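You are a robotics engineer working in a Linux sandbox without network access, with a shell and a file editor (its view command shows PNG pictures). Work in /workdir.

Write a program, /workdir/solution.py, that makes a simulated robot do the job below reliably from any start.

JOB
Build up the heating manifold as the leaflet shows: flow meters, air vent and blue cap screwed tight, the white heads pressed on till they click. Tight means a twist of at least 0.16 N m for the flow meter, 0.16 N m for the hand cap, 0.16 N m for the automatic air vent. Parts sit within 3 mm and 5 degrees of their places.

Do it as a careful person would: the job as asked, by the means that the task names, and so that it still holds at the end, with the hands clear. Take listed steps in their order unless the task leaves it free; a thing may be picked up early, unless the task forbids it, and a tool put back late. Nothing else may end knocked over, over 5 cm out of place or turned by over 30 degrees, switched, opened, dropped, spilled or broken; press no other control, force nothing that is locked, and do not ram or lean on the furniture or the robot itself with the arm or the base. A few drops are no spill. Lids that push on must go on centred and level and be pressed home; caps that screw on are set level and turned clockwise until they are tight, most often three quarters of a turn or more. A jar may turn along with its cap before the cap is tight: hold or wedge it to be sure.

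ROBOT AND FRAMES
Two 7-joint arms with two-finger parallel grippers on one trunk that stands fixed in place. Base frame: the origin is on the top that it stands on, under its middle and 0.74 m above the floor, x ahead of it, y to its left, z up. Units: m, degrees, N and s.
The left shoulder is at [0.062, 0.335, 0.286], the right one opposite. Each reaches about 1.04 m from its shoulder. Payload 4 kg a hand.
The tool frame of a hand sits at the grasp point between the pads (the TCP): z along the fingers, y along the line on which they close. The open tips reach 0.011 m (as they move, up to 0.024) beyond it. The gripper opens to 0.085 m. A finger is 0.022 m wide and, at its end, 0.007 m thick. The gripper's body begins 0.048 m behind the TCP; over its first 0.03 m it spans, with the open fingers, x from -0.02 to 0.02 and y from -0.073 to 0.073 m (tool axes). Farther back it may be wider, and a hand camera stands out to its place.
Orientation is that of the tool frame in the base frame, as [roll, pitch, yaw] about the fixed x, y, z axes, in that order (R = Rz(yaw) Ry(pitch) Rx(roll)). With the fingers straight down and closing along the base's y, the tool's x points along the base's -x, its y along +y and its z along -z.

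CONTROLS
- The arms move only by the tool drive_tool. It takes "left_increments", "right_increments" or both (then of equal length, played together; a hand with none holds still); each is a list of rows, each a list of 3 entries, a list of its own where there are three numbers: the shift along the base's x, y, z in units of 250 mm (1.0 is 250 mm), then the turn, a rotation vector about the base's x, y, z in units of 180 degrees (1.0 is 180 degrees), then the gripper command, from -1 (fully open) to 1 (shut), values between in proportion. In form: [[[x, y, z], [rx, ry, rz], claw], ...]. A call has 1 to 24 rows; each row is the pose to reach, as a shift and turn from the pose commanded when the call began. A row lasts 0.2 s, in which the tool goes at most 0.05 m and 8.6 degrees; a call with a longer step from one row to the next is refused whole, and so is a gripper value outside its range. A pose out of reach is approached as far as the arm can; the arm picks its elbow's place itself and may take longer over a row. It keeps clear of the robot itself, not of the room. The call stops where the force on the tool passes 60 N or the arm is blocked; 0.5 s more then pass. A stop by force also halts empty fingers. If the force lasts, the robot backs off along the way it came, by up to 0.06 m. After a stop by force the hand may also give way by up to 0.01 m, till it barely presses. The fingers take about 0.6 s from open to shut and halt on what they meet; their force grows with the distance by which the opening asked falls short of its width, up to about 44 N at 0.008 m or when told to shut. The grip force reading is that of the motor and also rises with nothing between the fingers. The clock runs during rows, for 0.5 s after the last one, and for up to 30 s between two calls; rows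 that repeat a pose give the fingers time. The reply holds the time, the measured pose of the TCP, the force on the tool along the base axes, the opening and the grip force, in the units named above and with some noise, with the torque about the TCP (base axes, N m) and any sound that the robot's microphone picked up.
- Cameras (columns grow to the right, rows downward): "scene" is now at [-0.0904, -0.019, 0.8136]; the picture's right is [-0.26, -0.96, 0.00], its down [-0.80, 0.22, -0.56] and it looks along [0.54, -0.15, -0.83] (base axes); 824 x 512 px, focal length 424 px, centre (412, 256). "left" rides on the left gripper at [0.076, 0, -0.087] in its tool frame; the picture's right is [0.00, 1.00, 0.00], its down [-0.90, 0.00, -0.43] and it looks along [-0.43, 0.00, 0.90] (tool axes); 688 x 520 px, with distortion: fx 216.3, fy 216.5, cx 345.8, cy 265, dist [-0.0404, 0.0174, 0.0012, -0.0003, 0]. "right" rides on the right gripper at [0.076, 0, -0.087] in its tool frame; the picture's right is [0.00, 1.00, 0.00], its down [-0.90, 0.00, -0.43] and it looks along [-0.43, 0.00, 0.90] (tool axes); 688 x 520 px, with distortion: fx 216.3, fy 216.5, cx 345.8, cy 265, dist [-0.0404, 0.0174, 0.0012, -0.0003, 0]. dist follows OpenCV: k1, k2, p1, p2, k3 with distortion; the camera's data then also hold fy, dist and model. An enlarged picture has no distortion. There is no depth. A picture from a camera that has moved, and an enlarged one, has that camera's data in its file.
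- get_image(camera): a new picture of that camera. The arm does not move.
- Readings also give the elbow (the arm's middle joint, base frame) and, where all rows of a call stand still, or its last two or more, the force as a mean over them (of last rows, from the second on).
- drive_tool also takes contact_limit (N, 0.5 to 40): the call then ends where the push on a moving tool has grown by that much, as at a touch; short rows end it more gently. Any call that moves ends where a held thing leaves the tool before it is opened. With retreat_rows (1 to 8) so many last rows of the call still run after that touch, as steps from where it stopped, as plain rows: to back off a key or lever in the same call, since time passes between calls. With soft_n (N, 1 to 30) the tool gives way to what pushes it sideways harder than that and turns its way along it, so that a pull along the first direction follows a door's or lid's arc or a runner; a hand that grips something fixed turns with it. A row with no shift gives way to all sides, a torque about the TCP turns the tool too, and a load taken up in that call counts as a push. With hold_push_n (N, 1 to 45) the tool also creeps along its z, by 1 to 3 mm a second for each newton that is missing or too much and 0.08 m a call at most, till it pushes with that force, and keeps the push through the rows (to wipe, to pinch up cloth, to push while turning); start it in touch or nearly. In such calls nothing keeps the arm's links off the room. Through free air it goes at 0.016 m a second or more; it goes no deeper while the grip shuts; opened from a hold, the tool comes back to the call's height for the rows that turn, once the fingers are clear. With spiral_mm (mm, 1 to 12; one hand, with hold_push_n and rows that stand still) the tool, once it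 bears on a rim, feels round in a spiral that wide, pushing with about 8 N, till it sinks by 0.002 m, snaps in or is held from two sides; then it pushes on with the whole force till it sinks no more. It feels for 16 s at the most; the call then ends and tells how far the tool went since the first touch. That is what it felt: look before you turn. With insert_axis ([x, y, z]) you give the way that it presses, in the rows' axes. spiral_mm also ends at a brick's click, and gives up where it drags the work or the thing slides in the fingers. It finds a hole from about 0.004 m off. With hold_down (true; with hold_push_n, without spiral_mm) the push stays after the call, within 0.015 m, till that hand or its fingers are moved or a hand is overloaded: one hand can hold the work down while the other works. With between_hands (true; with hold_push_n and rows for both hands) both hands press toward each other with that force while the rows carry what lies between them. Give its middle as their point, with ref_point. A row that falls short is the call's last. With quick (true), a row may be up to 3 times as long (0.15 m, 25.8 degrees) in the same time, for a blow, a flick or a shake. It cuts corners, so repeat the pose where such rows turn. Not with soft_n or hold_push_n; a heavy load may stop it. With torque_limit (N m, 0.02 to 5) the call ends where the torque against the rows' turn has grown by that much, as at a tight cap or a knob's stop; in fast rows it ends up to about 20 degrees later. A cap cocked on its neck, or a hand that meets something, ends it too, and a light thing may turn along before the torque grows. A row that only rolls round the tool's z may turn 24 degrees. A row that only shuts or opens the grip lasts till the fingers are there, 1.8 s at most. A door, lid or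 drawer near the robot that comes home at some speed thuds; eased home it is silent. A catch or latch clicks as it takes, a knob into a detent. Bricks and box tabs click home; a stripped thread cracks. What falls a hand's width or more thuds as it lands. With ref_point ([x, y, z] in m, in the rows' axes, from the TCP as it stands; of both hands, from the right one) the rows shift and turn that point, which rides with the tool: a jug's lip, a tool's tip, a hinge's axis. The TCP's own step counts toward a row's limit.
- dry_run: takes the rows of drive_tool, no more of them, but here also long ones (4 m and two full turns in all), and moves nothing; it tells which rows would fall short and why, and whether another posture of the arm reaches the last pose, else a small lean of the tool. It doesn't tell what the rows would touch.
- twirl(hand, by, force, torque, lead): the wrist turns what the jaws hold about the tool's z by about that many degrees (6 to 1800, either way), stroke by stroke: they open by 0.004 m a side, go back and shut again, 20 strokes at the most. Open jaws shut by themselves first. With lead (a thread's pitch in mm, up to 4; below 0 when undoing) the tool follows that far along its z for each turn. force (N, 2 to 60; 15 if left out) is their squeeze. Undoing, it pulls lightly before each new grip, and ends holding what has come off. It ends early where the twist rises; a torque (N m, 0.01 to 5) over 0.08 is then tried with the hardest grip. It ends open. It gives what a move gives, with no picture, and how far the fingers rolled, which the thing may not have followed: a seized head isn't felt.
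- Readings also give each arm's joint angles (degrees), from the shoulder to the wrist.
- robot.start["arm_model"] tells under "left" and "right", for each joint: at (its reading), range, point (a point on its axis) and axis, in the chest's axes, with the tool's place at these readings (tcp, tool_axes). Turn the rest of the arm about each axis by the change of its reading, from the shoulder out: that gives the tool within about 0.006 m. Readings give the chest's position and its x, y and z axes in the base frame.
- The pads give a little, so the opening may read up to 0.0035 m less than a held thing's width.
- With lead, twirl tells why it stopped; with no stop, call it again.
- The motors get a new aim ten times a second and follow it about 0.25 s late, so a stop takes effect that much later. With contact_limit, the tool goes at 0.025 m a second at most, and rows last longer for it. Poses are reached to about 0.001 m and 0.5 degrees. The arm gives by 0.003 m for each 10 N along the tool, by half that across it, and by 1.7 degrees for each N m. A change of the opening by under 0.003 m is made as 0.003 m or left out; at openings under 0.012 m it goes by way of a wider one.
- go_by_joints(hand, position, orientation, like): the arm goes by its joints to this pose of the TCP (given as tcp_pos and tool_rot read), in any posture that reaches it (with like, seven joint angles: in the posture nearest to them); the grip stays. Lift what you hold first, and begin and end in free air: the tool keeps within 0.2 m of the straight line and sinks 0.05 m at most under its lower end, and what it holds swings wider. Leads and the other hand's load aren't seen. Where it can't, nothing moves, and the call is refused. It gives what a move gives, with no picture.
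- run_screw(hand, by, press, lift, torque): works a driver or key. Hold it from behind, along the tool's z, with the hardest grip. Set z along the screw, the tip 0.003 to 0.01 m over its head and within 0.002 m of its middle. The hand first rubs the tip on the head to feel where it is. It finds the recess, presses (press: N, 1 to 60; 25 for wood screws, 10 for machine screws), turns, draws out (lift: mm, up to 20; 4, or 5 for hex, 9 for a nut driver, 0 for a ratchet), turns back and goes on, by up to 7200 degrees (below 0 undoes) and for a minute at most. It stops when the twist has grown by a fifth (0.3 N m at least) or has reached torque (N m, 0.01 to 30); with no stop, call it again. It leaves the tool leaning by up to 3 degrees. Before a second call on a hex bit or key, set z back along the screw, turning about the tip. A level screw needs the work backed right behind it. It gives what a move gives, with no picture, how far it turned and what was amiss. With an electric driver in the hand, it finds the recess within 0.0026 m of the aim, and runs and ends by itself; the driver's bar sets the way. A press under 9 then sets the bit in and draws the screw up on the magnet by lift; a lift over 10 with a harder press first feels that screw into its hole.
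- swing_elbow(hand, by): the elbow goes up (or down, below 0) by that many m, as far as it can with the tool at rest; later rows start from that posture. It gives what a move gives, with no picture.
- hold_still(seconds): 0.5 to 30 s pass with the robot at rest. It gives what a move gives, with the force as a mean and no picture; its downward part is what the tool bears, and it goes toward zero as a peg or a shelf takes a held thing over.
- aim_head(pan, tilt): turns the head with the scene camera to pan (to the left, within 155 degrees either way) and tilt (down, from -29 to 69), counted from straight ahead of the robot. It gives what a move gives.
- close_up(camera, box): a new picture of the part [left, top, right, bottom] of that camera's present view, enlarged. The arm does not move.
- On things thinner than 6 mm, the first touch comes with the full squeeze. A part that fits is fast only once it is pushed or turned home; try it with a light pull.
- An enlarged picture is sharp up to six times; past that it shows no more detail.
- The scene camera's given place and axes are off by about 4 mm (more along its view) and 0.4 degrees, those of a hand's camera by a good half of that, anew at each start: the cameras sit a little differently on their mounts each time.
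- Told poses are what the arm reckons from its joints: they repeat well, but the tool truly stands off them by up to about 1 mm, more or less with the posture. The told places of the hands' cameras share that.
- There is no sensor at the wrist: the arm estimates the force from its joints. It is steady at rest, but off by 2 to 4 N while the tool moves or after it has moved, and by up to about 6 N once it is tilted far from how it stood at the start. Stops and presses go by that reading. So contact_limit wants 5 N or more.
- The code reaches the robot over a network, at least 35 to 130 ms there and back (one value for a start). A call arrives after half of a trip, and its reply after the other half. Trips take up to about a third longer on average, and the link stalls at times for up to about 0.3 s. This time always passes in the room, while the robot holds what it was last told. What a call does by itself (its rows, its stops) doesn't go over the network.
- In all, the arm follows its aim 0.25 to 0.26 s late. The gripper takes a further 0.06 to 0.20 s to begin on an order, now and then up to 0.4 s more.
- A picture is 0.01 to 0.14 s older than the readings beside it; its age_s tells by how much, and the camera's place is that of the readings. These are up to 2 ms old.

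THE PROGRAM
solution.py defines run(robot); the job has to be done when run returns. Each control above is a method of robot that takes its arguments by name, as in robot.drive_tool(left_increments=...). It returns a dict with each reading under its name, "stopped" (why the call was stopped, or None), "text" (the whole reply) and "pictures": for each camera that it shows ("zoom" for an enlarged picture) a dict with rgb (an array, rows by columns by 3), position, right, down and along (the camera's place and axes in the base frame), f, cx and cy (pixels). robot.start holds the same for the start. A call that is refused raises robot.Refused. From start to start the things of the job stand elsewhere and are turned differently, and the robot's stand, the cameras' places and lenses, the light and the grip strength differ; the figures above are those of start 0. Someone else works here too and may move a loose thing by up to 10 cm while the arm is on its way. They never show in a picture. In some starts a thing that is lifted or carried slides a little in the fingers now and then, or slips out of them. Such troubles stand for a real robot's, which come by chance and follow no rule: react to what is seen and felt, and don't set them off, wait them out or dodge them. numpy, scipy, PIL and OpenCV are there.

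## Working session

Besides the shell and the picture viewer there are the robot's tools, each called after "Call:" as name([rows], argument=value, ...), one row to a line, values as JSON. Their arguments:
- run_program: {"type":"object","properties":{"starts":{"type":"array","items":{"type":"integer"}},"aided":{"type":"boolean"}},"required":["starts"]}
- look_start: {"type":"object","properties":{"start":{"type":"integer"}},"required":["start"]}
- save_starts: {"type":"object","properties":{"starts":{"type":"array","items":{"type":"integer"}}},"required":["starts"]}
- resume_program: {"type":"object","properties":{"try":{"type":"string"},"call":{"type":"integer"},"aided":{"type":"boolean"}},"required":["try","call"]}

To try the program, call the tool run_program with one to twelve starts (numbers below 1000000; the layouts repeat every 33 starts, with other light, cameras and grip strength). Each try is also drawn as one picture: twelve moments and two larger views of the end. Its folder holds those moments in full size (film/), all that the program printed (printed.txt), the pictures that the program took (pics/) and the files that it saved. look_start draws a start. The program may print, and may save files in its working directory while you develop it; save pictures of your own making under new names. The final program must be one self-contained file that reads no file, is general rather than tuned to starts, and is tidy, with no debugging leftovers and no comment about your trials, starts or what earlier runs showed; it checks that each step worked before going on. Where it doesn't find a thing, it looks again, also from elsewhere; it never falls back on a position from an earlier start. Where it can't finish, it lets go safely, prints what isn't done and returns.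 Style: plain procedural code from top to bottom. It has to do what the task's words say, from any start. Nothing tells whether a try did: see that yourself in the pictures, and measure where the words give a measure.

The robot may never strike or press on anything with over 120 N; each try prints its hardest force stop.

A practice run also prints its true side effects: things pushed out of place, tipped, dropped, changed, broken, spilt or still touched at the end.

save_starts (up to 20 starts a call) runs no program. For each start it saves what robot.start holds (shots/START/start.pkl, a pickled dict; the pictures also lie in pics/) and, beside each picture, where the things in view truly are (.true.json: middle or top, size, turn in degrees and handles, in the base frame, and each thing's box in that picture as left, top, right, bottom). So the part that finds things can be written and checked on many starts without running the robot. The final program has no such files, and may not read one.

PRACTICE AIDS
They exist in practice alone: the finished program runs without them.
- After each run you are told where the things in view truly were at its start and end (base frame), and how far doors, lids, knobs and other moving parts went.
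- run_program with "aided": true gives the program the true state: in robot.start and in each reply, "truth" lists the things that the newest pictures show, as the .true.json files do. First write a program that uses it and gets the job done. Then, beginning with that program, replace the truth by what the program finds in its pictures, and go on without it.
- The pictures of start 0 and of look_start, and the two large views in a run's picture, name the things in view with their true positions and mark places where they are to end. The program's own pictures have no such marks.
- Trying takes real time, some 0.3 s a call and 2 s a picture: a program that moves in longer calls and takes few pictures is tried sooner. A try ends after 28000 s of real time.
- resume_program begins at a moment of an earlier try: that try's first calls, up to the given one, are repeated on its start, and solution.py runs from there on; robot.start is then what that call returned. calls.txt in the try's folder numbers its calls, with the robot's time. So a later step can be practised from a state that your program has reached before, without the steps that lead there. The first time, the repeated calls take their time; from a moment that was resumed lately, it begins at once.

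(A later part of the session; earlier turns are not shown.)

```bash
cd /workdir; cat src/m1_model.py src/m5_parts.py
```

```text
"""Builds up the heating manifold with the right arm, in the order of the leaflet.

Lengths are in metres and angles in degrees, unless a table says otherwise.
A part is a dict: its kind, the middle of its base and its axis from base to top.
"""
from itertools import product

import cv2
import numpy as np
from scipy.ndimage import gaussian_filter, map_coordinates
from scipy.optimize import least_squares
from scipy.spatial.transform import Rotation

MM = 0.001
X, Y, Z = np.eye(3)

WOOD, WHITE, GREY, BLACK, BRASS, RED, BLUE, HOLLOW = range(8)

# Per kind, in mm: its stack of cylinders (from, to, radius, colour), the band that the pads may hold,
# the height of the finger tips in a grip from above, and the tilts at which it can rest on the bench.
KINDS = {
    "seat bush": dict(stack=[(0, 17, 8, BLACK)], band=(0, 17, 8), tips=9, rests=(0, 90)),
    "flow meter": dict(stack=[(0, 18, 14.8, BRASS), (18, 39, 8, WHITE), (39, 41.5, 8, RED), (41.5, 54, 8, WHITE)],
                       band=(0, 18, 14.8), tips=3, rests=(0, 101, 180)),
    "lock ring": dict(stack=[(0, 12, 13.5, RED)], hole=8.6, band=(0, 12, 13.5), tips=2.5, rests=(0, 90)),
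    "air vent": dict(stack=[(0, 17, 14.8, BRASS), (17, 50, 17, BRASS), (50, 52, 15, BRASS), (52, 60, 5, BLACK)],
                     band=(18, 49, 17), tips=26, rests=(0, 90)),
    "valve insert": dict(stack=[(0, 17, 8, BRASS), (17, 22, 2.2, WHITE)], band=(0, 17, 8), tips=9, rests=(0, 90, 139)),
    "hand cap": dict(stack=[(0, 0, 11, HOLLOW), (0, 28, 15.7, BLUE)], band=(0, 28, 15.7), tips=10, rests=(0, 90, 180)),
    "actuator head": dict(stack=[(0, 0, 12, HOLLOW), (0, 3, 19, WHITE), (3, 9, 19, GREY), (9, 45, 19, WHITE),
                                 (45, 48, 17, WHITE), (48, 48, 10, GREY)], band=(0, 44, 19), tips=22, rests=(0, 90, 180)),
    "thermometer": dict(stack=[(0, 19, 4, GREY), (19, 31, 20, GREY), (31, 31, 18, WHITE)],
                        band=(19, 31, 20), tips=16, rests=(0, 50, 90, 180)),
    # pieces of the manifold
    "valve": dict(stack=[(0, 15, 12.5, BRASS), (15, 36, 17, BRASS)]),
    "port": dict(stack=[(-18, -7.5, 13.4, BRASS), (-7.5, 0, 11, BRASS), (0, 0, 8, BLACK)]),
    "small port": dict(stack=[(-18, 0, 8.9, BRASS)]),
    "red handle": dict(stack=[(-19, 19, 7, RED)]),
    "blue handle": dict(stack=[(-19, 19, 7, BLUE)]),
}

# The leaflet's steps: what goes on which port. A fitted part's base stands so many mm above the port's rim.
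STEPS = [(kind, bar, number) for kind, bar, numbers in (
    ("seat bush", "red", (1, 2, 3)), ("flow meter", "red", (1, 2, 3)), ("lock ring", "red", (1, 2, 3)),
    ("air vent", "red", (4,)), ("valve insert", "blue", (1, 2, 3)), ("hand cap", "blue", (2,)),
    ("actuator head", "blue", (1, 3)), ("thermometer", "blue", (4,))) for number in numbers]
SEAT = {"seat bush": -17, "flow meter": -7, "lock ring": 11, "air vent": -7, "valve insert": -17.5,
        "hand cap": -7, "actuator head": -7, "thermometer": -17.5}

# The manifold's frame: origin on the bench between the second ports, x along the bars, y toward the red bar.
PITCH = 0.058
BAR_Y = {"red": 0.040, "blue": -0.040}
PORT_TOP = {"red": 0.106, "blue": 0.080}
MANIFOLD_BOXES = [  # in mm: x from, to, y from, to, z from, to
    (-120, 135, -78, 78, 0, 12),  # base board
    (-86, 134, -56, -24, 0, 60), (-86, 134, 24, 56, 0, 86),  # bars
    (-106, -92, -59, -21, 58, 77), (-106, -92, 21, 59, 84, 103),  # valve handles
]

# The bench's frame: origin at the corner between its right edge and its edge at the wall, x toward the wall.
BENCH_LENGTH = 0.643
BENCH_BOXES = [
    (20, 300, -600, 1500, -100, 1500),  # wall
    (-98, -47, 119, 169, 0, 18),  # wooden block
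    (-538, -110, 358, 900, 60, 76),  # deck under the leaflet
    (-527, -490, 369, 900, 0, 60), (-157, -118, 369, 900, 0, 60),  # its legs
]
LEAFLET = (-538, -114, (360, 76), (510, 334))  # x from, to, then y and z of its lower and upper edge

S = {}  # the robot, its last readings and what is known of the bench


class Failed(Exception):
    """A step did not work out."""


# ---------------------------------------------------------------- geometry

def unit(v):
    v = np.asarray(v, float)
    return v / np.linalg.norm(v, axis=-1, keepdims=True)


def turn(axis, angle):
    """Rotation matrices about one axis, for one angle or an array of them."""
    k = np.array([[0, -axis[2], axis[1]], [axis[2], 0, -axis[0]], [-axis[1], axis[0], 0]])
    a = np.radians(angle)[..., None, None]
    return np.eye(3) + np.sin(a) * k + (1 - np.cos(a)) * (k @ k)


def angle_between(a, b):
    return float(np.degrees(np.arccos(np.clip(np.dot(a, b), -1, 1))))


def tool_axes(closing, along):
    return np.stack([np.cross(closing, along), closing, along], -1)


def downward(heading):
    """The tool straight down, with its camera on the side of that heading."""
    return turn(Z, heading) @ np.diag([1.0, -1.0, -1.0])


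def to_base(frame, points):
    """frame is "manifold" or "bench"."""
    origin, yaw = S[frame]
    return origin + np.asarray(points) @ turn(Z, yaw).T


def from_base(frame, points):
    origin, yaw = S[frame]
    return (np.asarray(points) - origin) @ turn(Z, yaw)


def port(bar, number):
    """The middle of a port's upper rim; number 1 is next to the valve handle."""
    return to_base("manifold", [(number - 2) * PITCH, BAR_Y[bar], PORT_TOP[bar]])


def make_part(kind, base, axis=Z):
    return dict(kind=kind, base=np.array(base, float), axis=unit(axis))


def height_of(kind):
    return KINDS[kind]["stack"][-1][1] * MM


def middle(part):
    return part["base"] + part["axis"] * height_of(part["kind"]) / 2


def spacing(a, b):
    """The distance between the middles of two parts."""
    return np.linalg.norm(middle(a) - middle(b))


def depth_below_base(kind, up_along_axis):
    """How far a part reaches under its base point, given the upward share of its axis."""
    across = np.sqrt(max(0.0, 1 - up_along_axis ** 2))
    return max(r * across - h * up_along_axis for *ends, r, _ in KINDS[kind]["stack"] for h in ends) * MM


def floor_height(xy):
    """The top that a part rests on there: the bench, the manifold's board or the block."""
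    for frame, (x0, x1, y0, y1, _, top) in (("manifold", MANIFOLD_BOXES[0]), ("bench", BENCH_BOXES[1])):
        x, y, _ = from_base(frame, [xy[0], xy[1], 0]) / MM
        if x0 < x < x1 and y0 < y < y1:
            return top * MM
    return 0.0


def resting(kind, xy, tilt, heading, floor=0.0):
    """The part at rest, with its middle over xy."""
    t, h = np.radians([tilt, heading])
    axis = np.array([np.sin(t) * np.cos(h), np.sin(t) * np.sin(h), np.cos(t)])
    base = np.array([xy[0], xy[1], 0.0]) - axis * height_of(kind) / 2
    base[2] = floor + depth_below_base(kind, axis[2])
    return make_part(kind, base, axis)


def across_axis(axis):
    """Two directions at right angles to the axis and to each other; the first is level."""
    x, y, z = axis
    level = np.hypot(x, y)
    u, v = (-y / level, x / level) if level > 1e-6 else (0.0, 1.0)
    return np.array([[u, v, 0], [-z * v, z * u, x * v - y * u]])


def part_points(part):
    """Points on the rims of a part's cylinders."""
    u, v = across_axis(part["axis"])
    t = np.radians(np.arange(0, 360, 30))[:, None]
    ring = np.cos(t) * u + np.sin(t) * v
    return np.vstack([part["base"] + (h * part["axis"] + r * ring) * MM
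                      for *ends, r, _ in KINDS[part["kind"]]["stack"] for h in ends])


# ---------------------------------------------------------------- arm and gripper

def learn_arm(start):
    model, chest = start["arm_model"]["right"], np.array(start["chest position"])
    S["arm"] = dict(at=np.array(model["at"]), axis=unit(model["axis"]), point=np.array(model["point"]) + chest,
                    tcp=np.array(model["tcp"]) + chest, axes=np.array(model["tool_axes"]).T,
                    range=np.array(model["range"]))


def forward(joints):
    """Tool places, tool axes, joint places and joint axes for rows of joint angles."""
    arm, joints = S["arm"], np.atleast_2d(joints)
    rot, shift, places, axes = np.tile(np.eye(3), (len(joints), 1, 1)), 0.0, [], []
    for j in range(7):
        places.append(rot @ arm["point"][j] + shift)
        axes.append(rot @ arm["axis"][j])
        rot = rot @ turn(arm["axis"][j], joints[:, j] - arm["at"][j])
        shift = places[-1] - rot @ arm["point"][j]
    return rot @ arm["tcp"] + shift, rot @ arm["axes"], np.stack(places, 1), np.stack(axes, 1)


def inverse(places, rots):
    """Elbow-up joint angles for tool poses, and the room left to the nearest limit (below 0: out of reach)."""
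    arm, places, rots = S["arm"], np.atleast_2d(places), np.reshape(rots, (-1, 3, 3))
    joints = np.tile([0, 35, 0, 85, 0, 60, 0.0], (len(places), 1))
    wrist = places - 0.31 * rots[:, :, 2] - arm["point"][1]
    joints[:, 0] = np.degrees(np.arctan2(wrist[:, 1], wrist[:, 0]))
    free = [0, 1, 3, 4, 5]
    for _ in range(22):
        p, r, points, axes = forward(joints)
        error = np.hstack([places - p, 0.3 * (rots[:, :, 2] - r[:, :, 2])])
        jac = np.concatenate([np.cross(axes, p[:, None] - points), 0.3 * np.cross(axes, r[:, None, :, 2])], 2)[:, free]
        step = np.linalg.solve(jac @ jac.transpose(0, 2, 1) + 1e-4 * np.eye(5), jac @ error[..., None])[..., 0]
        joints[:, free] += np.clip(np.degrees(step), -20, 20)
    _, r, _, axes = forward(joints)
    joints[:, 6] = np.degrees(np.arctan2(np.sum(np.cross(r[:, :, 0], rots[:, :, 0]) * axes[:, 6], 1),
                                         np.sum(r[:, :, 0] * rots[:, :, 0], 1)))
    room = np.minimum(joints - arm["range"][:, 0], arm["range"][:, 1] - joints).min(1)
    room = np.minimum(room, np.minimum(joints[:, 3] - 15, joints[:, 5] - 5))  # keep off the stretched postures
    return joints, np.where(np.linalg.norm(error, axis=1) < MM, room, -99)


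def tip_reach(opening):
    """How far the finger tips stand beyond the TCP."""
    return np.sqrt(0.057 ** 2 - (opening / 2 - 0.006) ** 2) - 0.0328


def grid(xs, ys, zs, radius):
    return [(x, y, z, radius) for x in xs for y in ys for z in zs]


def hand_spheres(opening):
    """The gripper as spheres in the tool frame: rows of x, y, z and radius."""
    half, tip = opening / 2 / MM, tip_reach(opening) / MM
    knuckle = np.array([half + 25.5, tip - 51])
    heel = np.array([np.interp(half, [0, 10, 19, 30], [54.5, 58.5, 60, 62]), np.interp(half, [0, 19, 43], [-63, -73, -86])])
    finger = grid([-11, -4, 4, 11], [half, half + 7.5], [tip, tip - 7, tip - 16, tip - 27, tip - 38], 0)
    finger += grid([-6.5, 6.5], [half + 14], [tip - 7, tip - 18, tip - 29], 0)
    finger += grid([-7, 7], [half + 14], [tip - 42], 6) + grid([-11, 0, 11], [half + 3], [tip - 48], 6)
    for share in (0, 0.5, 1):
        y, z = knuckle + share * (heel - knuckle)
        finger += grid([-8, 0, 8], [y], [z], 7)
    body = grid([-10, 10], [-30, -15, 0, 15, 30], [-59], 11) + grid([-12, 12], [-25, 0, 25], [-88], 24)
    body += grid([0], [0], [-112, -135, -160, -190, -220, -250, -280], 42)
    body += grid([-42], [-6, 6], [-95, -111], 16) + grid([55, 80], [0], [-98, -110], 19)
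    body += grid([35, 60], [-28, 0, 28], [-154], 25)
    finger = np.array(finger)
    return np.vstack([finger, finger * [1, -1, 1, 1], body]) * MM


# ---------------------------------------------------------------- clearances

def boxes_distance(x, y, z, boxes):
    distance = np.full(x.shape, np.inf, x.dtype)
    for x0, x1, y0, y1, z0, z1 in boxes:
        a, b, c = np.maximum(x0 - x, x - x1), np.maximum(y0 - y, y - y1), np.maximum(z0 - z, z - z1)
        outside = np.sqrt(np.maximum(a, 0) ** 2 + np.maximum(b, 0) ** 2 + np.maximum(c, 0) ** 2)
        distance = np.minimum(distance, outside + np.minimum(np.maximum(np.maximum(a, b), c), 0))
    return distance


def cylinder_distance(points, base, axis, low, high, radius):
    offset = points - base
    along = offset @ axis
    out = np.sqrt(np.maximum(np.sum(offset ** 2, -1) - along ** 2, 0)) - radius
    over = np.maximum(low - along, along - high)
    return np.hypot(np.maximum(out, 0), np.maximum(over, 0)) + np.minimum(np.maximum(out, over), 0)


def fixture_distance(points):
    """Distance of points from the manifold, the leaflet, the block, the wall, the arm's own foot and the trunk."""
    x, y, z = np.ascontiguousarray(from_base("bench", points).T / MM, np.float32)
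    near, far, foot, top = LEAFLET
    run, rise = unit(np.subtract(top, foot))
    leaflet = np.max([(z - foot[1]) * run - (y - foot[0]) * rise, near - x, x - far, z - top[1], foot[1] - z], 0)
    distance = np.minimum(leaflet, boxes_distance(x, y, z, BENCH_BOXES))
    x, y, z = np.ascontiguousarray(from_base("manifold", points).T / MM, np.float32)
    distance = np.minimum(distance, boxes_distance(x, y, z, MANIFOLD_BOXES))
    beside_port = x - np.clip(np.round(x * MM / PITCH), -1, 2) * PITCH / MM
    for bar in BAR_Y:
        out, over = np.hypot(beside_port, y - BAR_Y[bar] / MM) - 13.5, z - PORT_TOP[bar] / MM
        distance = np.minimum(distance, np.hypot(np.maximum(out, 0), np.maximum(over, 0)) + np.minimum(np.maximum(out, over), 0))
    from_foot = cylinder_distance(points, S["arm"]["point"][1] * [1, 1, 0], Z, 0, 0.3, 0.1)
    return np.min([distance * MM, from_foot, np.hypot(points[:, 0] + 0.05, points[:, 1]) - 0.07], 0)


def free_distance(points, parts):
    """Distance of points from the fixtures and from those parts; the bench's top is not counted."""
    distance = fixture_distance(points)
    for part in parts:
        near = np.flatnonzero(np.abs(points - middle(part)).max(1) < 0.09)
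        for low, high, radius, _ in KINDS[part["kind"]]["stack"]:
            found = cylinder_distance(points[near], part["base"], part["axis"], low * MM, high * MM, radius * MM)
            distance[near] = np.minimum(distance[near], found)
    return distance


def clearance(places, rots, spheres, parts, bench_allowance=0.0):
    """For each tool pose, the narrowest gap between the spheres and the surroundings.

    The spheres are on the large side; after many failures they are taken as a few mm smaller.
    """
    points = np.reshape(places, (-1, 1, 3)) + spheres[:, :3] @ np.reshape(rots, (-1, 3, 3)).transpose(0, 2, 1)
    distance = free_distance(points.reshape(-1, 3), parts).reshape(points.shape[:2])
    is_pad = spheres[:, 3] == 0
    distance = np.minimum(distance, points[..., 2] + bench_allowance * is_pad)
    return (distance - spheres[:, 3] + np.minimum(0.35 * spheres[:, 3], S["daring"])).min(1)


def forearm_clearance(joints):
    places = forward(joints)[2]
    share = np.linspace(0, 1, 5)[:, None]
    points = places[:, 3, None] * (1 - share) + places[:, 5, None] * share
    distance = np.minimum(fixture_distance(points.reshape(-1, 3)), points[..., 2].ravel())
    return distance.reshape(len(places), -1).min(1) - 0.06


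def seated(kind, bar, number):
    return make_part(kind, port(bar, number) + SEAT[kind] * MM * Z)


def steps_left():
    return [step for step in STEPS if step not in S["done"]]
< truncated lines 321-400 >
...ine - coarse, 0) * (2.5 * blur + 2)
    return direction / (np.abs(direction) + 1e-9) * step / (step + 0.08)


# ---------------------------------------------------------------- drawing what is expected

CIRCLE = np.array([(np.cos(t), np.sin(t)) for t in np.radians(np.arange(0, 360, 15))])


def outline(pixels):
    return cv2.convexHull(np.round(np.clip(pixels, -30000, 30000) * 16).astype(np.int32))


def fill(canvas, pixels, value):
    cv2.fillConvexPoly(canvas, outline(pixels), value, shift=4)


def fill_hull(canvas, picture, points, value):
    points = points[(points - picture["place"]) @ picture["axes"][:, 2] > 0.02]
    if len(points):
        fill(canvas, project(picture, points), value)


def draw_part(canvas, picture, part):
    """Paints the colours that a part should show in that picture."""
    stack = KINDS[part["kind"]]["stack"]
    sizes = np.array(stack)[:, :3] * MM
    circle = CIRCLE @ across_axis(part["axis"])
    centres = part["base"] + sizes[:, :2, None, None] * part["axis"]
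    pixels = project(picture, centres + sizes[:, 2, None, None, None] * circle)
    eye = (picture["place"] - part["base"]) @ part["axis"]
    below = [i for i in range(len(stack)) if sizes[i, 1] <= eye]
    above = [i for i in range(len(stack)) if sizes[i, 0] >= eye]
    level = [i for i in range(len(stack)) if sizes[i, 0] < eye < sizes[i, 1]]
    for i in below + above[::-1] + level:
        fill(canvas, pixels[i].reshape(-1, 2), stack[i][3])
    if "hole" in KINDS[part["kind"]]:
        ends = project(picture, centres[0] + KINDS[part["kind"]]["hole"] * MM * circle).astype(np.float32)
        area, through = cv2.intersectConvexConvex(cv2.convexHull(ends[0]), cv2.convexHull(ends[1]))
        if area > 1:
            fill(canvas, through, WOOD)


def box_points(frame, box, margin=0):
    x0, x1, y0, y1, z0, z1 = np.array(box) + margin * np.array([-1, 1, -1, 1, 0, 1])
    return to_base(frame, np.array(grid(np.linspace(x0, x1, 7), np.linspace(y0, y1, 7), [z0, z1], 0))[:, :3] * MM)


def hand_mask(picture):
    """Marks the pixels that the fingers hide."""
    canvas = np.zeros(picture["rgb"].shape[:2], np.uint8)
    spheres, (place, rot) = hand_spheres(picture["opening"]), picture["tool"]
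    for side in (1, -1):
        own = spheres[(spheres[:, 1] * side >= 0) & (spheres[:, 3] < 0.01)]
        for piece in (own[own[:, 2] > -0.035], own[own[:, 3] > 0]):
            points = piece[:, None, :3] + (piece[:, None, 3:] + 0.0015) * np.array([X, -X, Y, -Y, Z, -Z])
            fill_hull(canvas, picture, place + points.reshape(-1, 3) @ rot.T, 1)
    return canvas > 0


def bench_mask(picture):
    """Marks the pixels that show the open bench, where loose parts can be told from the rest."""
    canvas = np.zeros(picture["rgb"].shape[:2], np.uint8)
    fill_hull(canvas, picture, box_points("bench", (-BENCH_LENGTH / MM, 0, 0, 480, 0, 0), -2), 1)
    near, far, foot, top = LEAFLET
    leaflet = np.array([(x, *edge) for x in (near, far) for edge in np.linspace(foot, top, 7)]) * MM
    hole = np.reshape(BENCH_BOXES[1], (3, 2)).mean(1)[:2]
    shapes = [box_points("bench", box, 2) for box in BENCH_BOXES[2:] + [(*np.repeat(hole, 2) + [-5, 5, -5, 5], 16, 16)]]
    shapes += [box_points("manifold", box, 3) for box in MANIFOLD_BOXES[1:]] + [to_base("bench", leaflet)]
    collar = 0.016 * CIRCLE @ [X, Y]
    shapes += [np.vstack([port(bar, n) + collar, port(bar, n) + collar - 0.022 * Z]) for bar in BAR_Y for n in (1, 2, 3, 4)]
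    for part in fitted_parts() + valves() + ([in_base(S["held"], *picture["tool"])] if S["held"] else []):
        shapes.append(middle(part) + 1.15 * (part_points(part) - middle(part)))
    for points in shapes:
        fill_hull(canvas, picture, points, 0)
    return (canvas > 0) & ~hand_mask(picture)


def cut_out(picture, shown, centre, radius):
    """The piece of a picture around a point, ready for scoring; None if hardly anything is shown there."""
    depth = (centre - picture["place"]) @ picture["axes"][:, 2]
    if depth < 0.04:
        return None
    scale = float(picture["f"] / depth * MM)
    aside = np.linalg.norm(centre - picture["place"]) / depth
    pixel, half = project(picture, centre), radius / MM * scale * aside
    (left, top), (right, bottom) = np.clip([pixel - half, pixel + half], 0, shown.shape[::-1]).astype(int)
    shown = shown[top:bottom, left:right]
    if shown.sum() < 60 * scale ** 2:
        return None
    shades = picture["shades"][top:bottom, left:right]
    lighter = np.clip(shades[..., 0] - cv2.GaussianBlur(shades[..., 0], (0, 0), 4 * scale), -0.3, 0.3)
    seen = np.concatenate([picture["chances"][:, top:bottom, left:right], lighter[None]]) * shown
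    return dict(place=picture["place"], axes=picture["axes"], f=picture["f"], centre=picture["centre"] - (left, top),
                shown=shown, inner=cv2.erode(np.uint8(shown), np.ones((3, 3)), borderValue=0) > 0, scale=scale,
                rewards=np.tensordot(AGREEMENT, seen, 1) / scale ** 2, edges=sharp_edges(shades, scale),
                index=np.arange(shown.size).reshape(shown.shape))


def drawn(view, parts):
    canvas = np.zeros(view["shown"].shape, np.uint8)
    for part in parts:
        draw_part(canvas, view, part)
    return canvas


def evidence(view, parts):
    """In mm2, the area that agrees with those parts less that which does not, and all the area of them that is shown.
    In mm, the length of their outline that lies on sharp edges, and all the length that is shown."""
    canvas = drawn(view, parts)
    sharp = length = 0.0
    for contour in cv2.findContours(canvas, cv2.RETR_LIST, cv2.CHAIN_APPROX_NONE)[0]:
        x, y = contour[:, 0].T
        around = np.arange(len(x))
        tangent = (x + 1j * y).take(around + 3, mode="wrap") - (x + 1j * y).take(around - 3, mode="wrap")
        counted = view["inner"][y, x]
        sharp -= np.sum((view["edges"][y, x] * np.exp(-2j * np.angle(tangent))).real[counted])
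        length += counted.sum()
    agreeing = view["rewards"].take(canvas * np.intp(canvas.size) + view["index"]).sum()
    area = np.count_nonzero(canvas * view["shown"]) / view["scale"] ** 2
    return np.array([agreeing, area, sharp / view["scale"], length / view["scale"]])


def score(views, *parts):
    return sum(evidence(view, parts) @ (1, 0, 6, -2) for view in views)


def agreement(views, parts):
    """How well the colours agree with those parts, and how sharp their outline is: 1 at best."""
    agreeing, area, sharp, length = sum(evidence(view, parts) for view in views)
    return agreeing / max(area, 1), sharp / max(length, 1)


def shown_share(view, part):
    """The share of a part that the view shows."""
    canvas = np.zeros(view["shown"].shape, np.uint8)
    pixels = project(view, part_points(part))
    fill(canvas, pixels, 1)
    return np.count_nonzero(canvas * view["shown"]) / (cv2.contourArea(outline(pixels)) / 256)


def climb(rate, start, steps, finest=0.125):
    """Hill climbing along each entry in turn, with shrinking steps. Returns the best entries and their rate."""
    best, top, size = np.array(start, float), rate(np.array(start, float)), 1.0
    while size >= finest:
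        before = top
        for step in np.diag(steps)[np.array(steps) != 0] * size:
            for tried in (best + step, best - step):
                value = rate(tried)
                if value > top:
                    best, top = tried, value
                    break
        size /= 2 if top == before else 1
    return best, top


# ---------------------------------------------------------------- finding the loose parts

BLOB_KINDS = {(BLACK,): ["seat bush"], (BRASS,): ["flow meter", "air vent", "valve insert"], (RED,): ["lock ring"],
              (BLUE,): ["hand cap"], (WHITE, GREY): ["actuator head", "thermometer"]}


def blobs(picture, colours, shown, height, least):
    """The middles, at that height, of the patches of those colours that cover at least so many mm2."""
    mask = ((picture["chances"][list(colours)].sum(0) > 0.4) & shown).astype(np.uint8)
    if BLACK in colours:  # unlike a shadow, a black part is darker than what lies around it
        size = int(0.026 * picture["f"] / (picture["place"][2] - height))
        mask &= cv2.morphologyEx(picture["shades"][..., 0], cv2.MORPH_BLACKHAT, np.ones((size, size), np.uint8)) > 0.3
    _, _, stats, middles = cv2.connectedComponentsWithStats(cv2.morphologyEx(mask, cv2.MORPH_OPEN, np.ones((2, 2))))
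    points = unproject(picture, middles[1:], height)
    scale = picture["f"] / ((points - picture["place"]) @ picture["axes"][:, 2]) * MM
    return points[stats[1:, cv2.CC_STAT_AREA] > least * scale ** 2]


def guesses_at(picture, seed, kinds):
    """For each of the kinds and each way of resting, the part that fits the picture best near the seed."""
    view = cut_out(picture, picture["bench"], seed, 0.062)
    if view is None:
        return []
    shrink = min(1.0, 0.9 / view["scale"])
    reach = int(24 * view["scale"] * shrink)
    rewards = [cv2.resize(r, None, fx=shrink, fy=shrink, interpolation=cv2.INTER_AREA) / shrink ** 2 for r in view["rewards"]]
    small = dict(view, f=view["f"] * shrink, centre=(view["centre"] + 0.5) * shrink - 0.5, shown=rewards[0])
    rewards = [np.pad(r, reach) for r in rewards]
    guesses = []
    for kind in kinds:
        for tilt in KINDS[kind]["rests"]:
            found = []
            for heading in np.arange(0, 360, 15.0) if tilt % 180 else [0.0]:
                part = resting(kind, seed, tilt, heading, floor_height(seed))
                canvas = drawn(small, [part])
                table = sum((cv2.matchTemplate(rewards[c], np.float32(canvas == c), cv2.TM_CCORR) for c in np.unique(canvas)[1:]),
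                            np.zeros((2 * reach + 1,) * 2, np.float32))
                covers_seed = np.zeros(table.shape, np.uint8)
                fill(covers_seed, reach + project(small, seed) - project(small, part_points(part)), 1)
                _, value, _, peak = cv2.minMaxLoc(table, covers_seed)
                place = unproject(small, project(small, middle(part)) + peak - reach, middle(part)[2])
                area = np.count_nonzero(canvas) / (view["scale"] * shrink) ** 2
                found.append(dict(kind=kind, tilt=tilt, pose=np.r_[place[:2], heading], score=value, is_filled=value > 0.5 * area))
            guesses.append(max(found, key=lambda g: g["score"]))
            opposite = [g for g in found if abs((g["pose"][2] - guesses[-1]["pose"][2]) % 360 - 180) < 20]
            guesses += [max(opposite, key=lambda g: g["score"])] if opposite else []
    best = max(guesses, key=lambda g: (g["is_filled"], g["score"]))["score"]
    return [g for g in guesses if g["score"] > max(0.75 * best, 40)]


def fit_guess(pictures, guess):
    """The part of that guess, fitted to the pictures, with its score and how well it matches them; or None."""
    kind, tilt, floor = guess["kind"], guess["tilt"], floor_height(guess["pose"])

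    def posed(pose):
        return resting(kind, pose, tilt, pose[2], floor)

    views = [cut_out(picture, picture["bench"], middle(posed(guess["pose"])), 0.042) for picture in pictures]
    views = [view for view in views if view is not None]
    if not any(shown_share(view, posed(guess["pose"])) > 0.55 for view in views):
        return None
    pose, value = climb(lambda pose: score(views, posed(pose)), guess["pose"], [0.0016, 0.0016, 6 if tilt % 180 else 0], 0.06)
    colours, sharp = agreement(views, [posed(pose)])
    likely = 1.05 if guess.get("known") else 1.0 if tilt in KINDS[kind]["rests"][:2] else 0.93
    return dict(posed(pose), score=value * likely, match=(colours + sharp) / 2) if colours > 0.3 and sharp > 0.33 else None


def shows_hollow(picture, part):
    """Whether the upper end of a standing part is much darker in its middle than on its rim."""
    top, circle = middle(part) + height_of(part["kind"]) / 2 * Z, width_of(part["kind"]) / 2 * CIRCLE @ [X, Y]
    inner, rim = (np.median(sample(picture["shades"][..., 0], project(picture, top + np.multiply.outer(shares, circle))))
                  for shares in ([0.25, 0.4, 0.5, 0.6], [0.8, 0.85, 0.9]))
    return inner < rim - 0.25


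def overlap(a, b):
    """Whether two parts would have to reach well into each other."""
    if spacing(a, b) > 0.06:
        return False
    for one, other in ((a, b), (b, a)):
        core = middle(one) + 0.7 * (np.vstack([part_points(one), middle(one)]) - middle(one))
        if any(cylinder_distance(core, other["base"], other["axis"], low * MM, high * MM, radius * MM).min() < 0
               for low, high, radius, _ in KINDS[other["kind"]]["stack"]):
            return True
    return False


def is_shown(picture, part):
    """Whether the part lies wholly within the picture, and little of it is hidden."""
    view, pixels = cut_out(picture, picture["bench"], middle(part), 0.042), project(picture, part_points(part))
    return view is not None and shown_share(view, part) > 0.7 and (0 < pixels).all() and (pixels < picture["bench"].shape[::-1]).all()


def as_guess(part):
    tilt = min(KINDS[part["kind"]]["rests"], key=lambda rest: abs(rest - angle_between(part["axis"], Z)))
    return dict(kind=part["kind"], tilt=tilt, pose=np.r_[middle(part)[:2], np.degrees(np.arctan2(*part["axis"][1::-1]))], known=True)


def new_guesses(pictures):
    guesses, distinct = [], []
    for picture in pictures:
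        for colours, kinds in BLOB_KINDS.items():
            for seed in blobs(picture, colours, picture["bench"], 0.015, 250 if WHITE in colours else 60):
                guesses += guesses_at(picture, seed, kinds)
    for g in sorted(guesses, key=lambda g: -g["score"]):
        if not any((g["kind"], g["tilt"]) == (d["kind"], d["tilt"]) and np.linalg.norm(g["pose"][:2] - d["pose"][:2]) < 0.006
                   and abs((g["pose"][2] - d["pose"][2] + 180) % 360 - 180) < 35 for d in distinct):
            distinct.append(g)
    return distinct


def renew_parts(pictures):
    """Finds the loose parts in the pictures; they replace those that were known where the pictures show the bench."""
    for picture in pictures:
        picture["bench"] = bench_mask(picture)
        read_colours(picture, picture["bench"])
    parts = [part for part in S["loose"] if not any(is_shown(picture, part) for picture in pictures)]
    guesses = new_guesses(pictures) + [as_guess(part) for part in S["loose"] if not any(part is kept for kept in parts)]
    for part in sorted(filter(None, (fit_guess(pictures, guess) for guess in guesses)), key=lambda p: -p["score"]):
        if not any(overlap(part, other) for other in parts):
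            parts.append(part)
    wanted, S["loose"] = [kind for kind, _, _ in steps_left()], []
    for part in sorted(parts, key=lambda p: -p.get("match", 1)):  # a poor match beyond the leaflet's number is a shadow
        if part.get("match", 1) > 0.55 or wanted.count(part["kind"]) > sum(p["kind"] == part["kind"] for p in S["loose"]):
            S["loose"].append(part)
```

```bash
cd /workdir; cat src/m7_job.py
```

```text
# ---------------------------------------------------------------- looking

OVERVIEWS = [((0.54, -0.22, 0), 0.47, 70), ((0.60, -0.27, 0), 0.44, 0), ((0.50, -0.10, 0), 0.52, 40), ((0.55, -0.40, 0), 0.47, 20)]
SURVEY_PLACES = [(-0.5, 0.3), (-0.36, 0.28), (-0.2, 0.28), (-0.07, 0.28), (-0.07, 0.08), (-0.2, 0.08), (-0.36, 0.08), (-0.52, 0.1)]
WIDE, MEDIUM = (60, 0, 628, 426), (172, 32, 516, 290)  # boxes in the hand camera's view


def attempt(action, *arguments):
    """Does something that the job can go on without. True if it worked."""
    try:
        action(*arguments)
        return True
    except (Failed, S["robot"].Refused) as trouble:
        print("Passed over:", trouble)
        return False


def go_over(target, height):
    """Takes the camera to about that height over the target, as nearly straight above it as the arm allows."""
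    joints = S["reply"]["right_joint angles"]
    if not S["held"] and (abs(joints[2]) > 60 or joints[5] < 0):  # the elbow has swung aside or the wrist has flipped
        straighten_arm()
    options = [(rise, heading, back) for rise in (0, 0.03, 0.07, 0.12) for heading in range(0, 360, 20) for back in (0, 0.025, 0.05, 0.08)]
    poses = [camera_over(target, height + rise, heading, -back) for rise, heading, back in options]
    places, rots = np.array([p[0] for p in poses]), np.array([p[1] for p in poses])
    swing = Rotation.from_matrix(rots @ tool_pose()[1].T).magnitude()
    cost = np.array(options) @ (25, 0, 50) + 0.3 * swing + posture_cost(places, rots, [])
    cost[clearance(places, rots, moving_spheres(), others()) < 0.015] = np.inf
    if not np.isfinite(cost.min()):
        raise Failed("there is no place to look from")
    travel(places[cost.argmin()], rots[cost.argmin()])


def learn_mount():
    """Views the empty bores from all sides to learn how the camera truly sits. True if the views agree."""
    bores = np.array([port(*bore) for bore in BORES])
    pictures = []
    for heading, height in ((-120, 0.2), (-50, 0.29), (20, 0.16), (90, 0.29), (160, 0.2)):
        place, rot = camera_over(bores.mean(0), height, heading, 0.02)
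        if np.isfinite(posture_cost(place[None], rot[None], [])[0]) and attempt(travel, place, rot):
            pictures.append(snap_points(bores, 0.02))
    fit_mount(pictures)
    return len(pictures) > 2 and fit_mount(pictures) < 0.0005


def get_bearings():
    """Finds the manifold and the bench, and learns the camera's mount and the shade of the wood."""
    for view in OVERVIEWS:
        straight(*camera_over(*view))
        picture = snap(WIDE)
        learn_wood(picture, free_of_hand(picture))
        if find_manifold(picture) and find_bench(picture) and learn_mount() and find_bench(settle_camera(picture)):
            learn_wood(picture, bench_mask(picture))
            return
        S["mount"] = np.zeros(6)
        straighten_arm()
    raise Failed("the manifold is not to be found")


def find_manifold_again():
    for view in OVERVIEWS:
        travel(*camera_over(*view))
        if find_manifold(snap(WIDE)):
            go_over(port("red", 2) / 2 + port("blue", 3) / 2, 0.26)
            picture = snap_points([middle(group[0]) for group in manifold_groups()], 0.03)
            if fit_manifold(read_colours(picture, bench_mask(picture)), [0.002, 0.002, 1.0], 0.06) > 0.35:
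                return
    raise Failed("the manifold is not to be found")


def parts_missing():
    return len(steps_left()) - len(S["loose"]) - bool(S["held"])


def survey():
    """Looks over the whole bench for loose parts, and again from other places while some are missing."""
    for aside in (0.0, 0.04, -0.04):
        pictures = []
        for x, y in SURVEY_PLACES:
            if attempt(go_over, to_base("bench", [x + aside, y + abs(aside), 0]), 0.3):
                pictures.append(snap(MEDIUM))
        fit_bench(pictures)
        renew_parts(pictures)
        if parts_missing() <= 0:
            return


def look_closely(part):
    """Finds a part and its neighbours anew from above. Returns it, or None if it is no longer near there."""
    go_over(middle(part) * [1, 1, 0], 0.19)
    S["loose"] = [p for p in S["loose"] if p is not part]
    picture = snap_points(middle(part), 0.085)
    renew_parts([picture])
    near = [p for p in S["loose"] if p["kind"] == part["kind"] and spacing(p, part) < 0.03]
    found = min(near, key=lambda p: spacing(p, part), default=None)
    if found:
        found["moves"] = part.get("moves", 0)
    if found and found["kind"] == "hand cap":  # only its hollow tells its ends apart; lying, it keeps the way that is known
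        axis = part["axis"] if abs(found["axis"][2]) < 0.5 else -Z if shows_hollow(picture, found) else Z
        if found["axis"] @ axis < 0:
            found.update(base=2 * middle(found) - found["base"], axis=-found["axis"])
    return found


def still_there(part):
    """Whether a picture from where the hand stands still shows the part in its place."""
    picture = snap_points(middle(part), 0.05)
    shown = bench_mask(picture)
    view = cut_out(read_colours(picture, shown), shown, middle(part), 0.042)
    if view is None or shown_share(view, part) < 0.4:
        return True

    def shifted(shift):
        return dict(part, base=part["base"] + [shift[0], shift[1], 0])

    shift = climb(lambda shift: score([view], shifted(shift)), np.zeros(2), [0.0016, 0.0016], 0.2)[0]
    return np.linalg.norm(shift) < 0.003 and max(agreement([view], [shifted(shift)])) > 0.35


def measure_port(bar, number, maybe=None):
    """Measures from straight above where a port is now. maybe is a kind of part that may stand on it."""
    for _ in range(3):
        go_over(port(bar, number), 0.17 + (0.02 if bar == "red" else 0))
        before = port(bar, number)
        picture = read_colours(snap_points(before, 0.045))
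        if centre_on_port(picture, bar, number, maybe) and np.linalg.norm(port(bar, number) - before) < 0.003:
            return
        find_manifold_again()
    raise Failed("the port is not to be made out")


def manifold_stayed():
    """Whether a picture from where the hand stands shows the manifold where it was measured."""
    known, picture = S["manifold"], snap(WIDE)
    agrees = fit_manifold(read_colours(picture, bench_mask(picture)), [0.002, 0.002, 0], 0.2)
    moved, S["manifold"] = np.linalg.norm(S["manifold"][0] - known[0]), known
    return agrees > 0.25 and moved < 0.003


# ---------------------------------------------------------------- taking parts

def back_off():
    withdraw(-STAND_OFF * tool_pose()[1][:, 2])


def ease_off():
    """Raises the aim till the tool no longer presses down."""
    for _ in range(4):
        push = S["reply"]["right_ft_force"][2]
        if push > 5:
            straight(S["aim"][0] + 0.0004 * push * Z)


def let_go(gap=0.007):
    ease_off()
    set_opening(opening() + 2 * gap)
    S["held"] = None


def empty_hand():
    """Lowers whatever is between the fingers onto the bench and lets go of it."""
    S["held"] = None
    stand(3)
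    if S["width"] == 0 and opening() > 0.004:
        place, rot = tool_pose()
        if place[2] > 0.08:
            withdraw(max(0.0, 0.25 - place[2]) * Z)
            straight(free_spots(place)[0] * [1, 1, 0] + 0.25 * Z)
        place, spheres = tool_pose()[0], hand_spheres(opening() + 0.014)
        straight(place * [1, 1, 0] + (0.003 - np.min(spheres[:, :3] @ rot[2] - spheres[:, 3])) * Z, step=0.005, contact_limit=6)
        let_go()
    if tool_pose()[0][2] < 0.2:
        back_off()


def pick_up(part, grip, check):
    """Takes a resting part and lifts it a little. False if the check shows that it has been moved in the meantime."""
    place, rot = grip["place"], grip["rot"]
    S["width"] = grip["width"] + 2 * grip["gap"]
    travel(place - STAND_OFF * rot[:, 2], rot)
    if check and not still_there(part):
        return False
    if not straight(place, rot, step=0.005, contact_limit=12):
        raise Failed("the fingers met something on the way to the " + part["kind"])
    set_opening(0)
    if abs(opening() - grip["width"]) > 0.004:
        set_opening(grip["width"] + 2 * grip["gap"])
        raise Failed("the fingers missed the " + part["kind"])
    held = in_tool(part, *tool_pose())
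    axis = np.round(held["axis"]) if abs(held["axis"][1]) > 0.5 else unit(held["axis"] * [1, 0, 1])
    centre = middle(held) * [1, 0, 1]  # the pads centre it and set it straight
    S["held"] = dict(make_part(part["kind"], centre - axis * height_of(part["kind"]) / 2, axis),
                     width=grip["width"], set_down_tilt=grip["set_down_tilt"], moves=part.get("moves", 0))
    S["loose"] = [p for p in S["loose"] if p is not part]
    above = clearance(place + np.outer([0.004, 0.015, 0.03, 0.05], Z), [rot] * 4, moving_spheres(), others())
    if above[1:].min() > min(above[0], 0.004) - 0.001:
        straight(place + 0.025 * Z, step=0.0125)
    else:  # something overhangs it
        straight(place + 0.003 * Z)
        straight(place + 0.003 * Z - STAND_OFF * rot[:, 2], step=0.005, contact_limit=15)
    check_hold()
    return True


def set_down(tilt):
    """Leaves the held part on a free spot of the bench, at that tilt. Returns it as it should rest there."""
    spot = choose_set_down(S["held"], tilt, tool_pose()[0])
    if spot is None:
        raise Failed("there is no room to set the " + S["held"]["kind"] + " down")
    part, place, rot = dict(spot["part"], moves=S["held"]["moves"] + 1), spot["place"], spot["rot"]
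    travel(place + STAND_OFF * Z, rot)
    for _ in range(3):
        if tool_pose()[0][2] > place[2] + 0.002:
            straight(place - 0.004 * Z, rot, step=0.003, contact_limit=6)
            check_hold()
    if tool_pose()[0][2] > place[2] + 0.009:
        withdraw(0.04 * Z)
        raise Failed("something is in the way of setting the " + part["kind"] + " down")
    let_go()
    back_off()
    S["loose"].append(part)
    return part


def drag(part, place, rot, shift):
    """Draws a part that the fingers can't get at into the open, with the shut tips pressing lightly on its top."""
    S["width"], back = 0.0, 0.02 * (Z - rot[:, 2])
    travel(place + back, rot)
    straight(place - 0.1 * back, rot, step=0.003, contact_limit=6)
    if tool_pose()[0][2] < place[2] + 0.004:
        pressing = dict(hold_push_n=6, insert_axis=[0, 0, -1])
        stand(3, **pressing)
        straight(S["aim"][0] + shift, step=0.003, **pressing)
        part["base"] = part["base"] + (tool_pose()[0] - place) * [1, 1, 0]
    withdraw(back)


def clear_corners():
    """Draws out the parts that the fingers would not get at once the parts before them are fitted."""
    def is_hemmed_in(part):
        turn_comes = max(i for i, step in enumerate(STEPS) if step[0] == part["kind"])
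        return not is_roomy(choose_grip(part, [seated(*step) for step in STEPS[:turn_comes]] + valves()))

    def draw_out(part):
        for _ in range(3):
            part = look_closely(part)
            way = part and is_hemmed_in(part) and choose_drag(part)
            if not way:
                return
            drag(part, *way)

    for part in [part for part in S["loose"] if is_hemmed_in(part)]:
        attempt(draw_out, part)


def grip_cost(part, *removed):
    return (choose_grip(part, others(part, *removed)) or dict(cost=30))["cost"]


def make_room(part):
    """Takes up a loose neighbour that keeps the fingers from a part, to be set down elsewhere."""
    near = [p for p in S["loose"] if p is not part and spacing(p, part) < 0.09]
    for neighbour in sorted(near, key=lambda p: grip_cost(part, p) + 50 * spacing(p, part)):
        grip = choose_grip(neighbour, others(neighbour))
        if grip:
            pick_up(neighbour, dict(grip, set_down_tilt=grip["set_down_tilt"] or 0), check=False)
            return
    raise Failed("the fingers can't get at the " + part["kind"])


def choose_part(kind, goal):
    """The loose part of that kind that is easiest to take."""
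    parts = [part for part in S["loose"] if part["kind"] == kind]
    if not parts:
        raise Failed("no " + kind + " is to be found")
    if len(parts) == 1:
        return parts[0]
    return min(parts, key=lambda p: grip_cost(p) + 3 * np.linalg.norm(middle(p) - goal))


def fetch(kind, goal):
    """Gets a part of that kind into the hand, held from above along its axis."""
    part, check, surveyed = None, True, False
    for _ in range(10):
        if S["held"] and S["held"]["set_down_tilt"] is not None:
            part = set_down(S["held"]["set_down_tilt"])
        if S["held"]:
            return
        part = look_closely(part if part and part["kind"] == kind else choose_part(kind, goal))
        if parts_missing() > 0 and not surveyed:
            survey()
            part, surveyed = None, True
        if part:
            grip = choose_grip(part, others(part))
            way = None if is_roomy(grip) else choose_drag(part)
            if way:
                drag(part, *way)
            elif grip:
                check = pick_up(part, grip, check)
            else:
                make_room(part)
    raise Failed("the " + kind + " can't be taken upright")


# ---------------------------------------------------------------- fitting parts

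SCREWED = ("flow meter", "air vent", "hand cap")
THREAD_START = 150  # degrees turned before the fingers first let go
TWIST = 0.35  # N m; well over what counts as tight, since the wrist reads it roughly
# Per pushed kind: the push while it is gripped and the one that seats it, in N, and how many mm over the port's rim
# its base must have come before it is let go.
PUSHED = {"seat bush": (30, 45, -1.8), "valve insert": (30, 45, -1.8), "actuator head": (40, 45, -3),
          "lock ring": (15, 15, 36), "thermometer": (12, 12, -6)}


def upright_pose(base, twist):
    """The best tool pose that has the held part standing with its base at that point, with room to turn it by twist."""
    held = S["held"]
    rots = turn(Z, np.arange(0, 360, 10.0)) @ tool_axes(Y, held["axis"]).T
    places = base - rots @ held["base"]
    margin = clearance(places, rots, hand_spheres(held["width"] + 0.012), others())
    swing = Rotation.from_matrix(rots @ tool_pose()[1].T).magnitude()
    cost = posture_cost(places, rots, [0.07 * Z]) + np.maximum(0, 0.012 - margin) / 0.002 + 0.2 * swing
    cost[inverse(places, rots)[0][:, 6] - twist < S["arm"]["range"][6, 0] + 10] = np.inf
    if not np.isfinite(cost.min()):
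        raise Failed("the port is out of reach")
    return places[cost.argmin()], rots[cost.argmin()]


def held_base():
    return in_base(S["held"], *tool_pose())["base"]


def roll(angle, push):
    """Turns the tool clockwise about its own axis while it pushes."""
    place, rot = S["aim"]
    angles = np.linspace(0, angle, int(abs(angle) / 20) + 2)[1:]
    drive([place] * len(angles), rot @ turn(Z, angles), hold_push_n=push)
    check_hold()


def is_fast():
    """Pulls lightly at the held part. True if its port keeps it from rising."""
    ease_off()
    limit, pull = tool_pose()[0][2] + 0.0015, 0.0
    while pull < 0.02 and tool_pose()[0][2] < limit and S["reply"]["right_ft_force"][2] > -5:
        straight(S["aim"][0] + 0.002 * Z)
        pull += 0.002
    stayed = tool_pose()[0][2] < limit
    straight(S["aim"][0] - 0.7 * pull * Z, step=0.002)
    check_hold()
    return stayed


def start_thread(feel):
    """Turns the held part on its neck under a light push. True if the thread has taken it."""
    if feel:
        roll(-THREAD_START, 6)
        stand(4, hold_push_n=10, spiral_mm=4)
    stand(3, hold_push_n=10)
    roll(THREAD_START, 10)
    return is_fast()


def push_in(feel, rim):
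    """Pushes the held part on or into its port. True if it has entered far enough, has clicked or is fast."""
    push, _, entered = PUSHED[S["held"]["kind"]]
    options = dict(spiral_mm=4) if feel else {}
    if S["held"]["kind"] == "actuator head":  # the arm bends outward under the push, which would cock the head
        inward = unit((S["arm"]["point"][1] - tool_pose()[0]) * [1, 1, 0])
        options["insert_axis"], S["click_due"] = unit(0.12 * inward - Z).tolist(), True
    stand(8, hold_push_n=push, **options)
    check_hold()
    has_sunk = held_base()[2] < rim + entered * MM or feel and "it sank" in (S["reply"]["stopped"] or "")
    return has_sunk or "snap" in S["reply"]["text"] or is_fast()


def put_on(kind, bar, number):
    """Brings the held part over its port and leaves it there, entered so far that it can't fall off."""
    clear = 0.022 + (SEAT["flow meter"] * MM + height_of("flow meter") - SEAT[kind] * MM if kind == "lock ring" else -SEAT[kind] * MM)
    for measured_anew in (False, True):
        place, rot = upright_pose(port(bar, number) + SEAT[kind] * MM * Z, THREAD_START * (kind in SCREWED))
        travel(place + clear * Z, rot)
        if measured_anew or manifold_stayed():
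            break
        measure_port(bar, number)
    straight(place - 0.002 * Z, rot, step=0.003, contact_limit=7)
    check_hold()
    for feel in (False, True):
        if start_thread(feel) if kind in SCREWED else push_in(feel, port(bar, number)[2]):
            break
    else:
        withdraw((place[2] + clear - tool_pose()[0][2]) * Z)
        raise Failed("the " + kind + " does not go on")
    if SEAT[kind] * MM + port(bar, number)[2] < held_base()[2] - 0.005 and kind in ("lock ring", "thermometer"):
        straight(np.array([*S["aim"][0][:2], place[2] - 0.002]), step=0.003, contact_limit=10)
    dragged = (held_base() - port(bar, number)) * [1, 1, 0]  # the manifold stands loose and follows the part
    S["manifold"] = (S["manifold"][0] + dragged, S["manifold"][1])
    let_go(0.005)


def upright_here():
    return downward(np.degrees(np.arctan2(*tool_pose()[1][1::-1, 0])))


def screw_tight(kind, bar, number):
    """Turns the part on that port, between the open fingers, till the twist has risen twice in a row."""
    tips = max(KINDS[kind]["tips"], 8) * MM  # high enough for the knuckles to clear the next flow meter
    if not settle(port(bar, number) + (tips - 0.003 + tip_reach(width_of(kind))) * Z, upright_here(), step=0.005, contact_limit=12):
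        raise Failed("the fingers don't get round the " + kind)
    stops = 0
    for _ in range(6):
        reply = note(S["robot"].twirl(hand="right", by=1800, force=15, torque=TWIST, lead=1.5))
        S["width"] = opening()
        stops = stops + 1 if "torque asked" in (reply["stopped"] or "") else 0
        if stops == 2:
            return
        if opening() < width_of(kind) - 0.005:
            raise Failed("the " + kind + " came off")
    raise Failed("the " + kind + " does not get tight")


def feel_top(kind, bar, number, press):
    """Feels with the finger tips how high a part stands over its seat, and presses it down if so told.

    Returns that height at the first touch and at the end; it is well below 0 where there is no such part.
    """
    straddle = 0.021 if kind == "lock ring" else 0.0
    seat = port(bar, number) + (SEAT[kind] * MM + height_of(kind) + tip_reach(straddle)) * Z
    over, rot = seat + (0.045 if straddle else 0.025) * Z, upright_here()
    withdraw(max(0.0, over[2] - tool_pose()[0][2]) * Z)
    S["width"] = straddle
    travel(over, rot)
    stand()
    for _ in range(2):
        if tool_pose()[0][2] > seat[2] - 0.004 and S["reply"]["right_ft_force"][2] < 4 and not reached(seat, rot, 0.0015):
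            straight(seat - 0.008 * Z, rot, step=0.003, contact_limit=7)
    first = last = tool_pose()[0][2] - seat[2]
    for share, extra in ((0.7, 0), (0.7, 0), (0.85, 0), (1, 0), (1, 0), (1, 0.004)) if press and first > -0.003 else ():
        stand(8, hold_push_n=share * PUSHED[kind][1])
        if extra:
            straight(S["aim"][0] - extra * Z, step=0.002)
        last = tool_pose()[0][2] - seat[2]
        if last < 0.001 and not (kind == "actuator head" and S["click_due"]):
            break
    withdraw((over[2] - tool_pose()[0][2]) * Z)
    return first, last


def stands_on_port(kind, bar, number):
    """Looks and feels whether a part of that kind has come to stand on the port."""
    measure_port(bar, number, kind)
    height = feel_top(kind, bar, number, press=False)[0]
    return height > (0.002 if kind == "seat bush" else -0.0025)  # the bare rim is as high as a seated bush


def do_step(kind, bar, number, near_port=False):
    """Fits one part and makes sure that it sits on its seat. near_port tells that it may be there already.

    Returns whether a part had to be brought.
    """
    S["shunned"], brought = [], False
    for failures in range(10):
        S["whim"] = np.random.default_rng(failures).normal(0, 0.5 * min(failures, 3), (3, 3))
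        S["daring"] = np.clip(failures - 2, 0, 3) * 0.002
        try:
            if failures and not S["held"]:
                empty_hand()
            if near_port and not S["held"] and stands_on_port(kind, bar, number):
                if kind in SCREWED:
                    set_opening(width_of(kind) + 0.01)
            else:
                near_port = near_port and bool(S["held"])
                measure_port(bar, number)
                if failures and not near_port:
                    survey()
                fetch(kind, port(bar, number))
                near_port = brought = True
                put_on(kind, bar, number)
            if kind in SCREWED:
                screw_tight(kind, bar, number)
            first, last = feel_top(kind, bar, number, press=kind in PUSHED)
            if abs(last) > 0.002 or kind == "seat bush" and first < 0.002:
                raise Failed("the " + kind + " is not on its seat")
            S["done"].append((kind, bar, number))
            return brought
        except (Failed, S["robot"].Refused) as trouble:
            print("%s on %s port %d: %s" % (kind, bar, number, trouble))
            if failures % 2 and S["held"] and S["held"]["set_down_tilt"] is None:
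                S["held"]["set_down_tilt"] = 0  # it may sit askew in the fingers, so it is set down and taken anew
    raise Failed("it did not work in several tries")


def doubtful_steps():
    """The steps whose parts a look from above does not show on top of their ports, and the heads, which a jolt can spring."""
    attempt(go_over, port("red", 2) / 2 + port("blue", 3) / 2, 0.26)
    picture = snap_points([middle(group[-1]) for group in manifold_groups()], 0.03)
    fit_manifold(read_colours(picture, bench_mask(picture)), [0.002, 0.002, 0], 0.2)
    shown, doubtful = free_of_hand(picture), []
    for step in {step[1:]: step for step in STEPS if step in S["done"]}.values():
        view = cut_out(picture, shown, middle(seated(*step)), 0.04)
        if step[0] == "actuator head" or view is None or agreement([view], port_parts(*step[1:]))[0] < 0.2:
            doubtful.append(step)
    return doubtful


def check_work():
    """Goes over the doubtful steps again, till none of them needs its part brought anew."""
    for _ in range(3):
        brought = False
        for step in doubtful_steps():
            S["done"].remove(step)
            brought |= do_step(*step, near_port=True)
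        if not brought:
            return


def run(robot):
    S.update(robot=robot, held=None, width=0.0, loose=[], done=[], mount=np.zeros(6), manifold=None,
             whim=0.0, daring=0.0, shunned=[], click_due=False)
    S["lens"] = {key: robot.start["pictures"]["right"][key] for key in ("f", "cx", "cy")}
    note(robot.start)
    learn_arm(robot.start)
    try:
        park_left_arm()
        straighten_arm()
        get_bearings()
        survey()
        clear_corners()
        for step in STEPS:
            do_step(*step)
            if step in STEPS[-2:]:
                check_work()
    except (Failed, robot.Refused) as trouble:
        print("Stopped:", trouble)
        empty_hand()
    straighten_arm()
    for step in steps_left():
        print("Not done: %s on %s port %d" % step)
```

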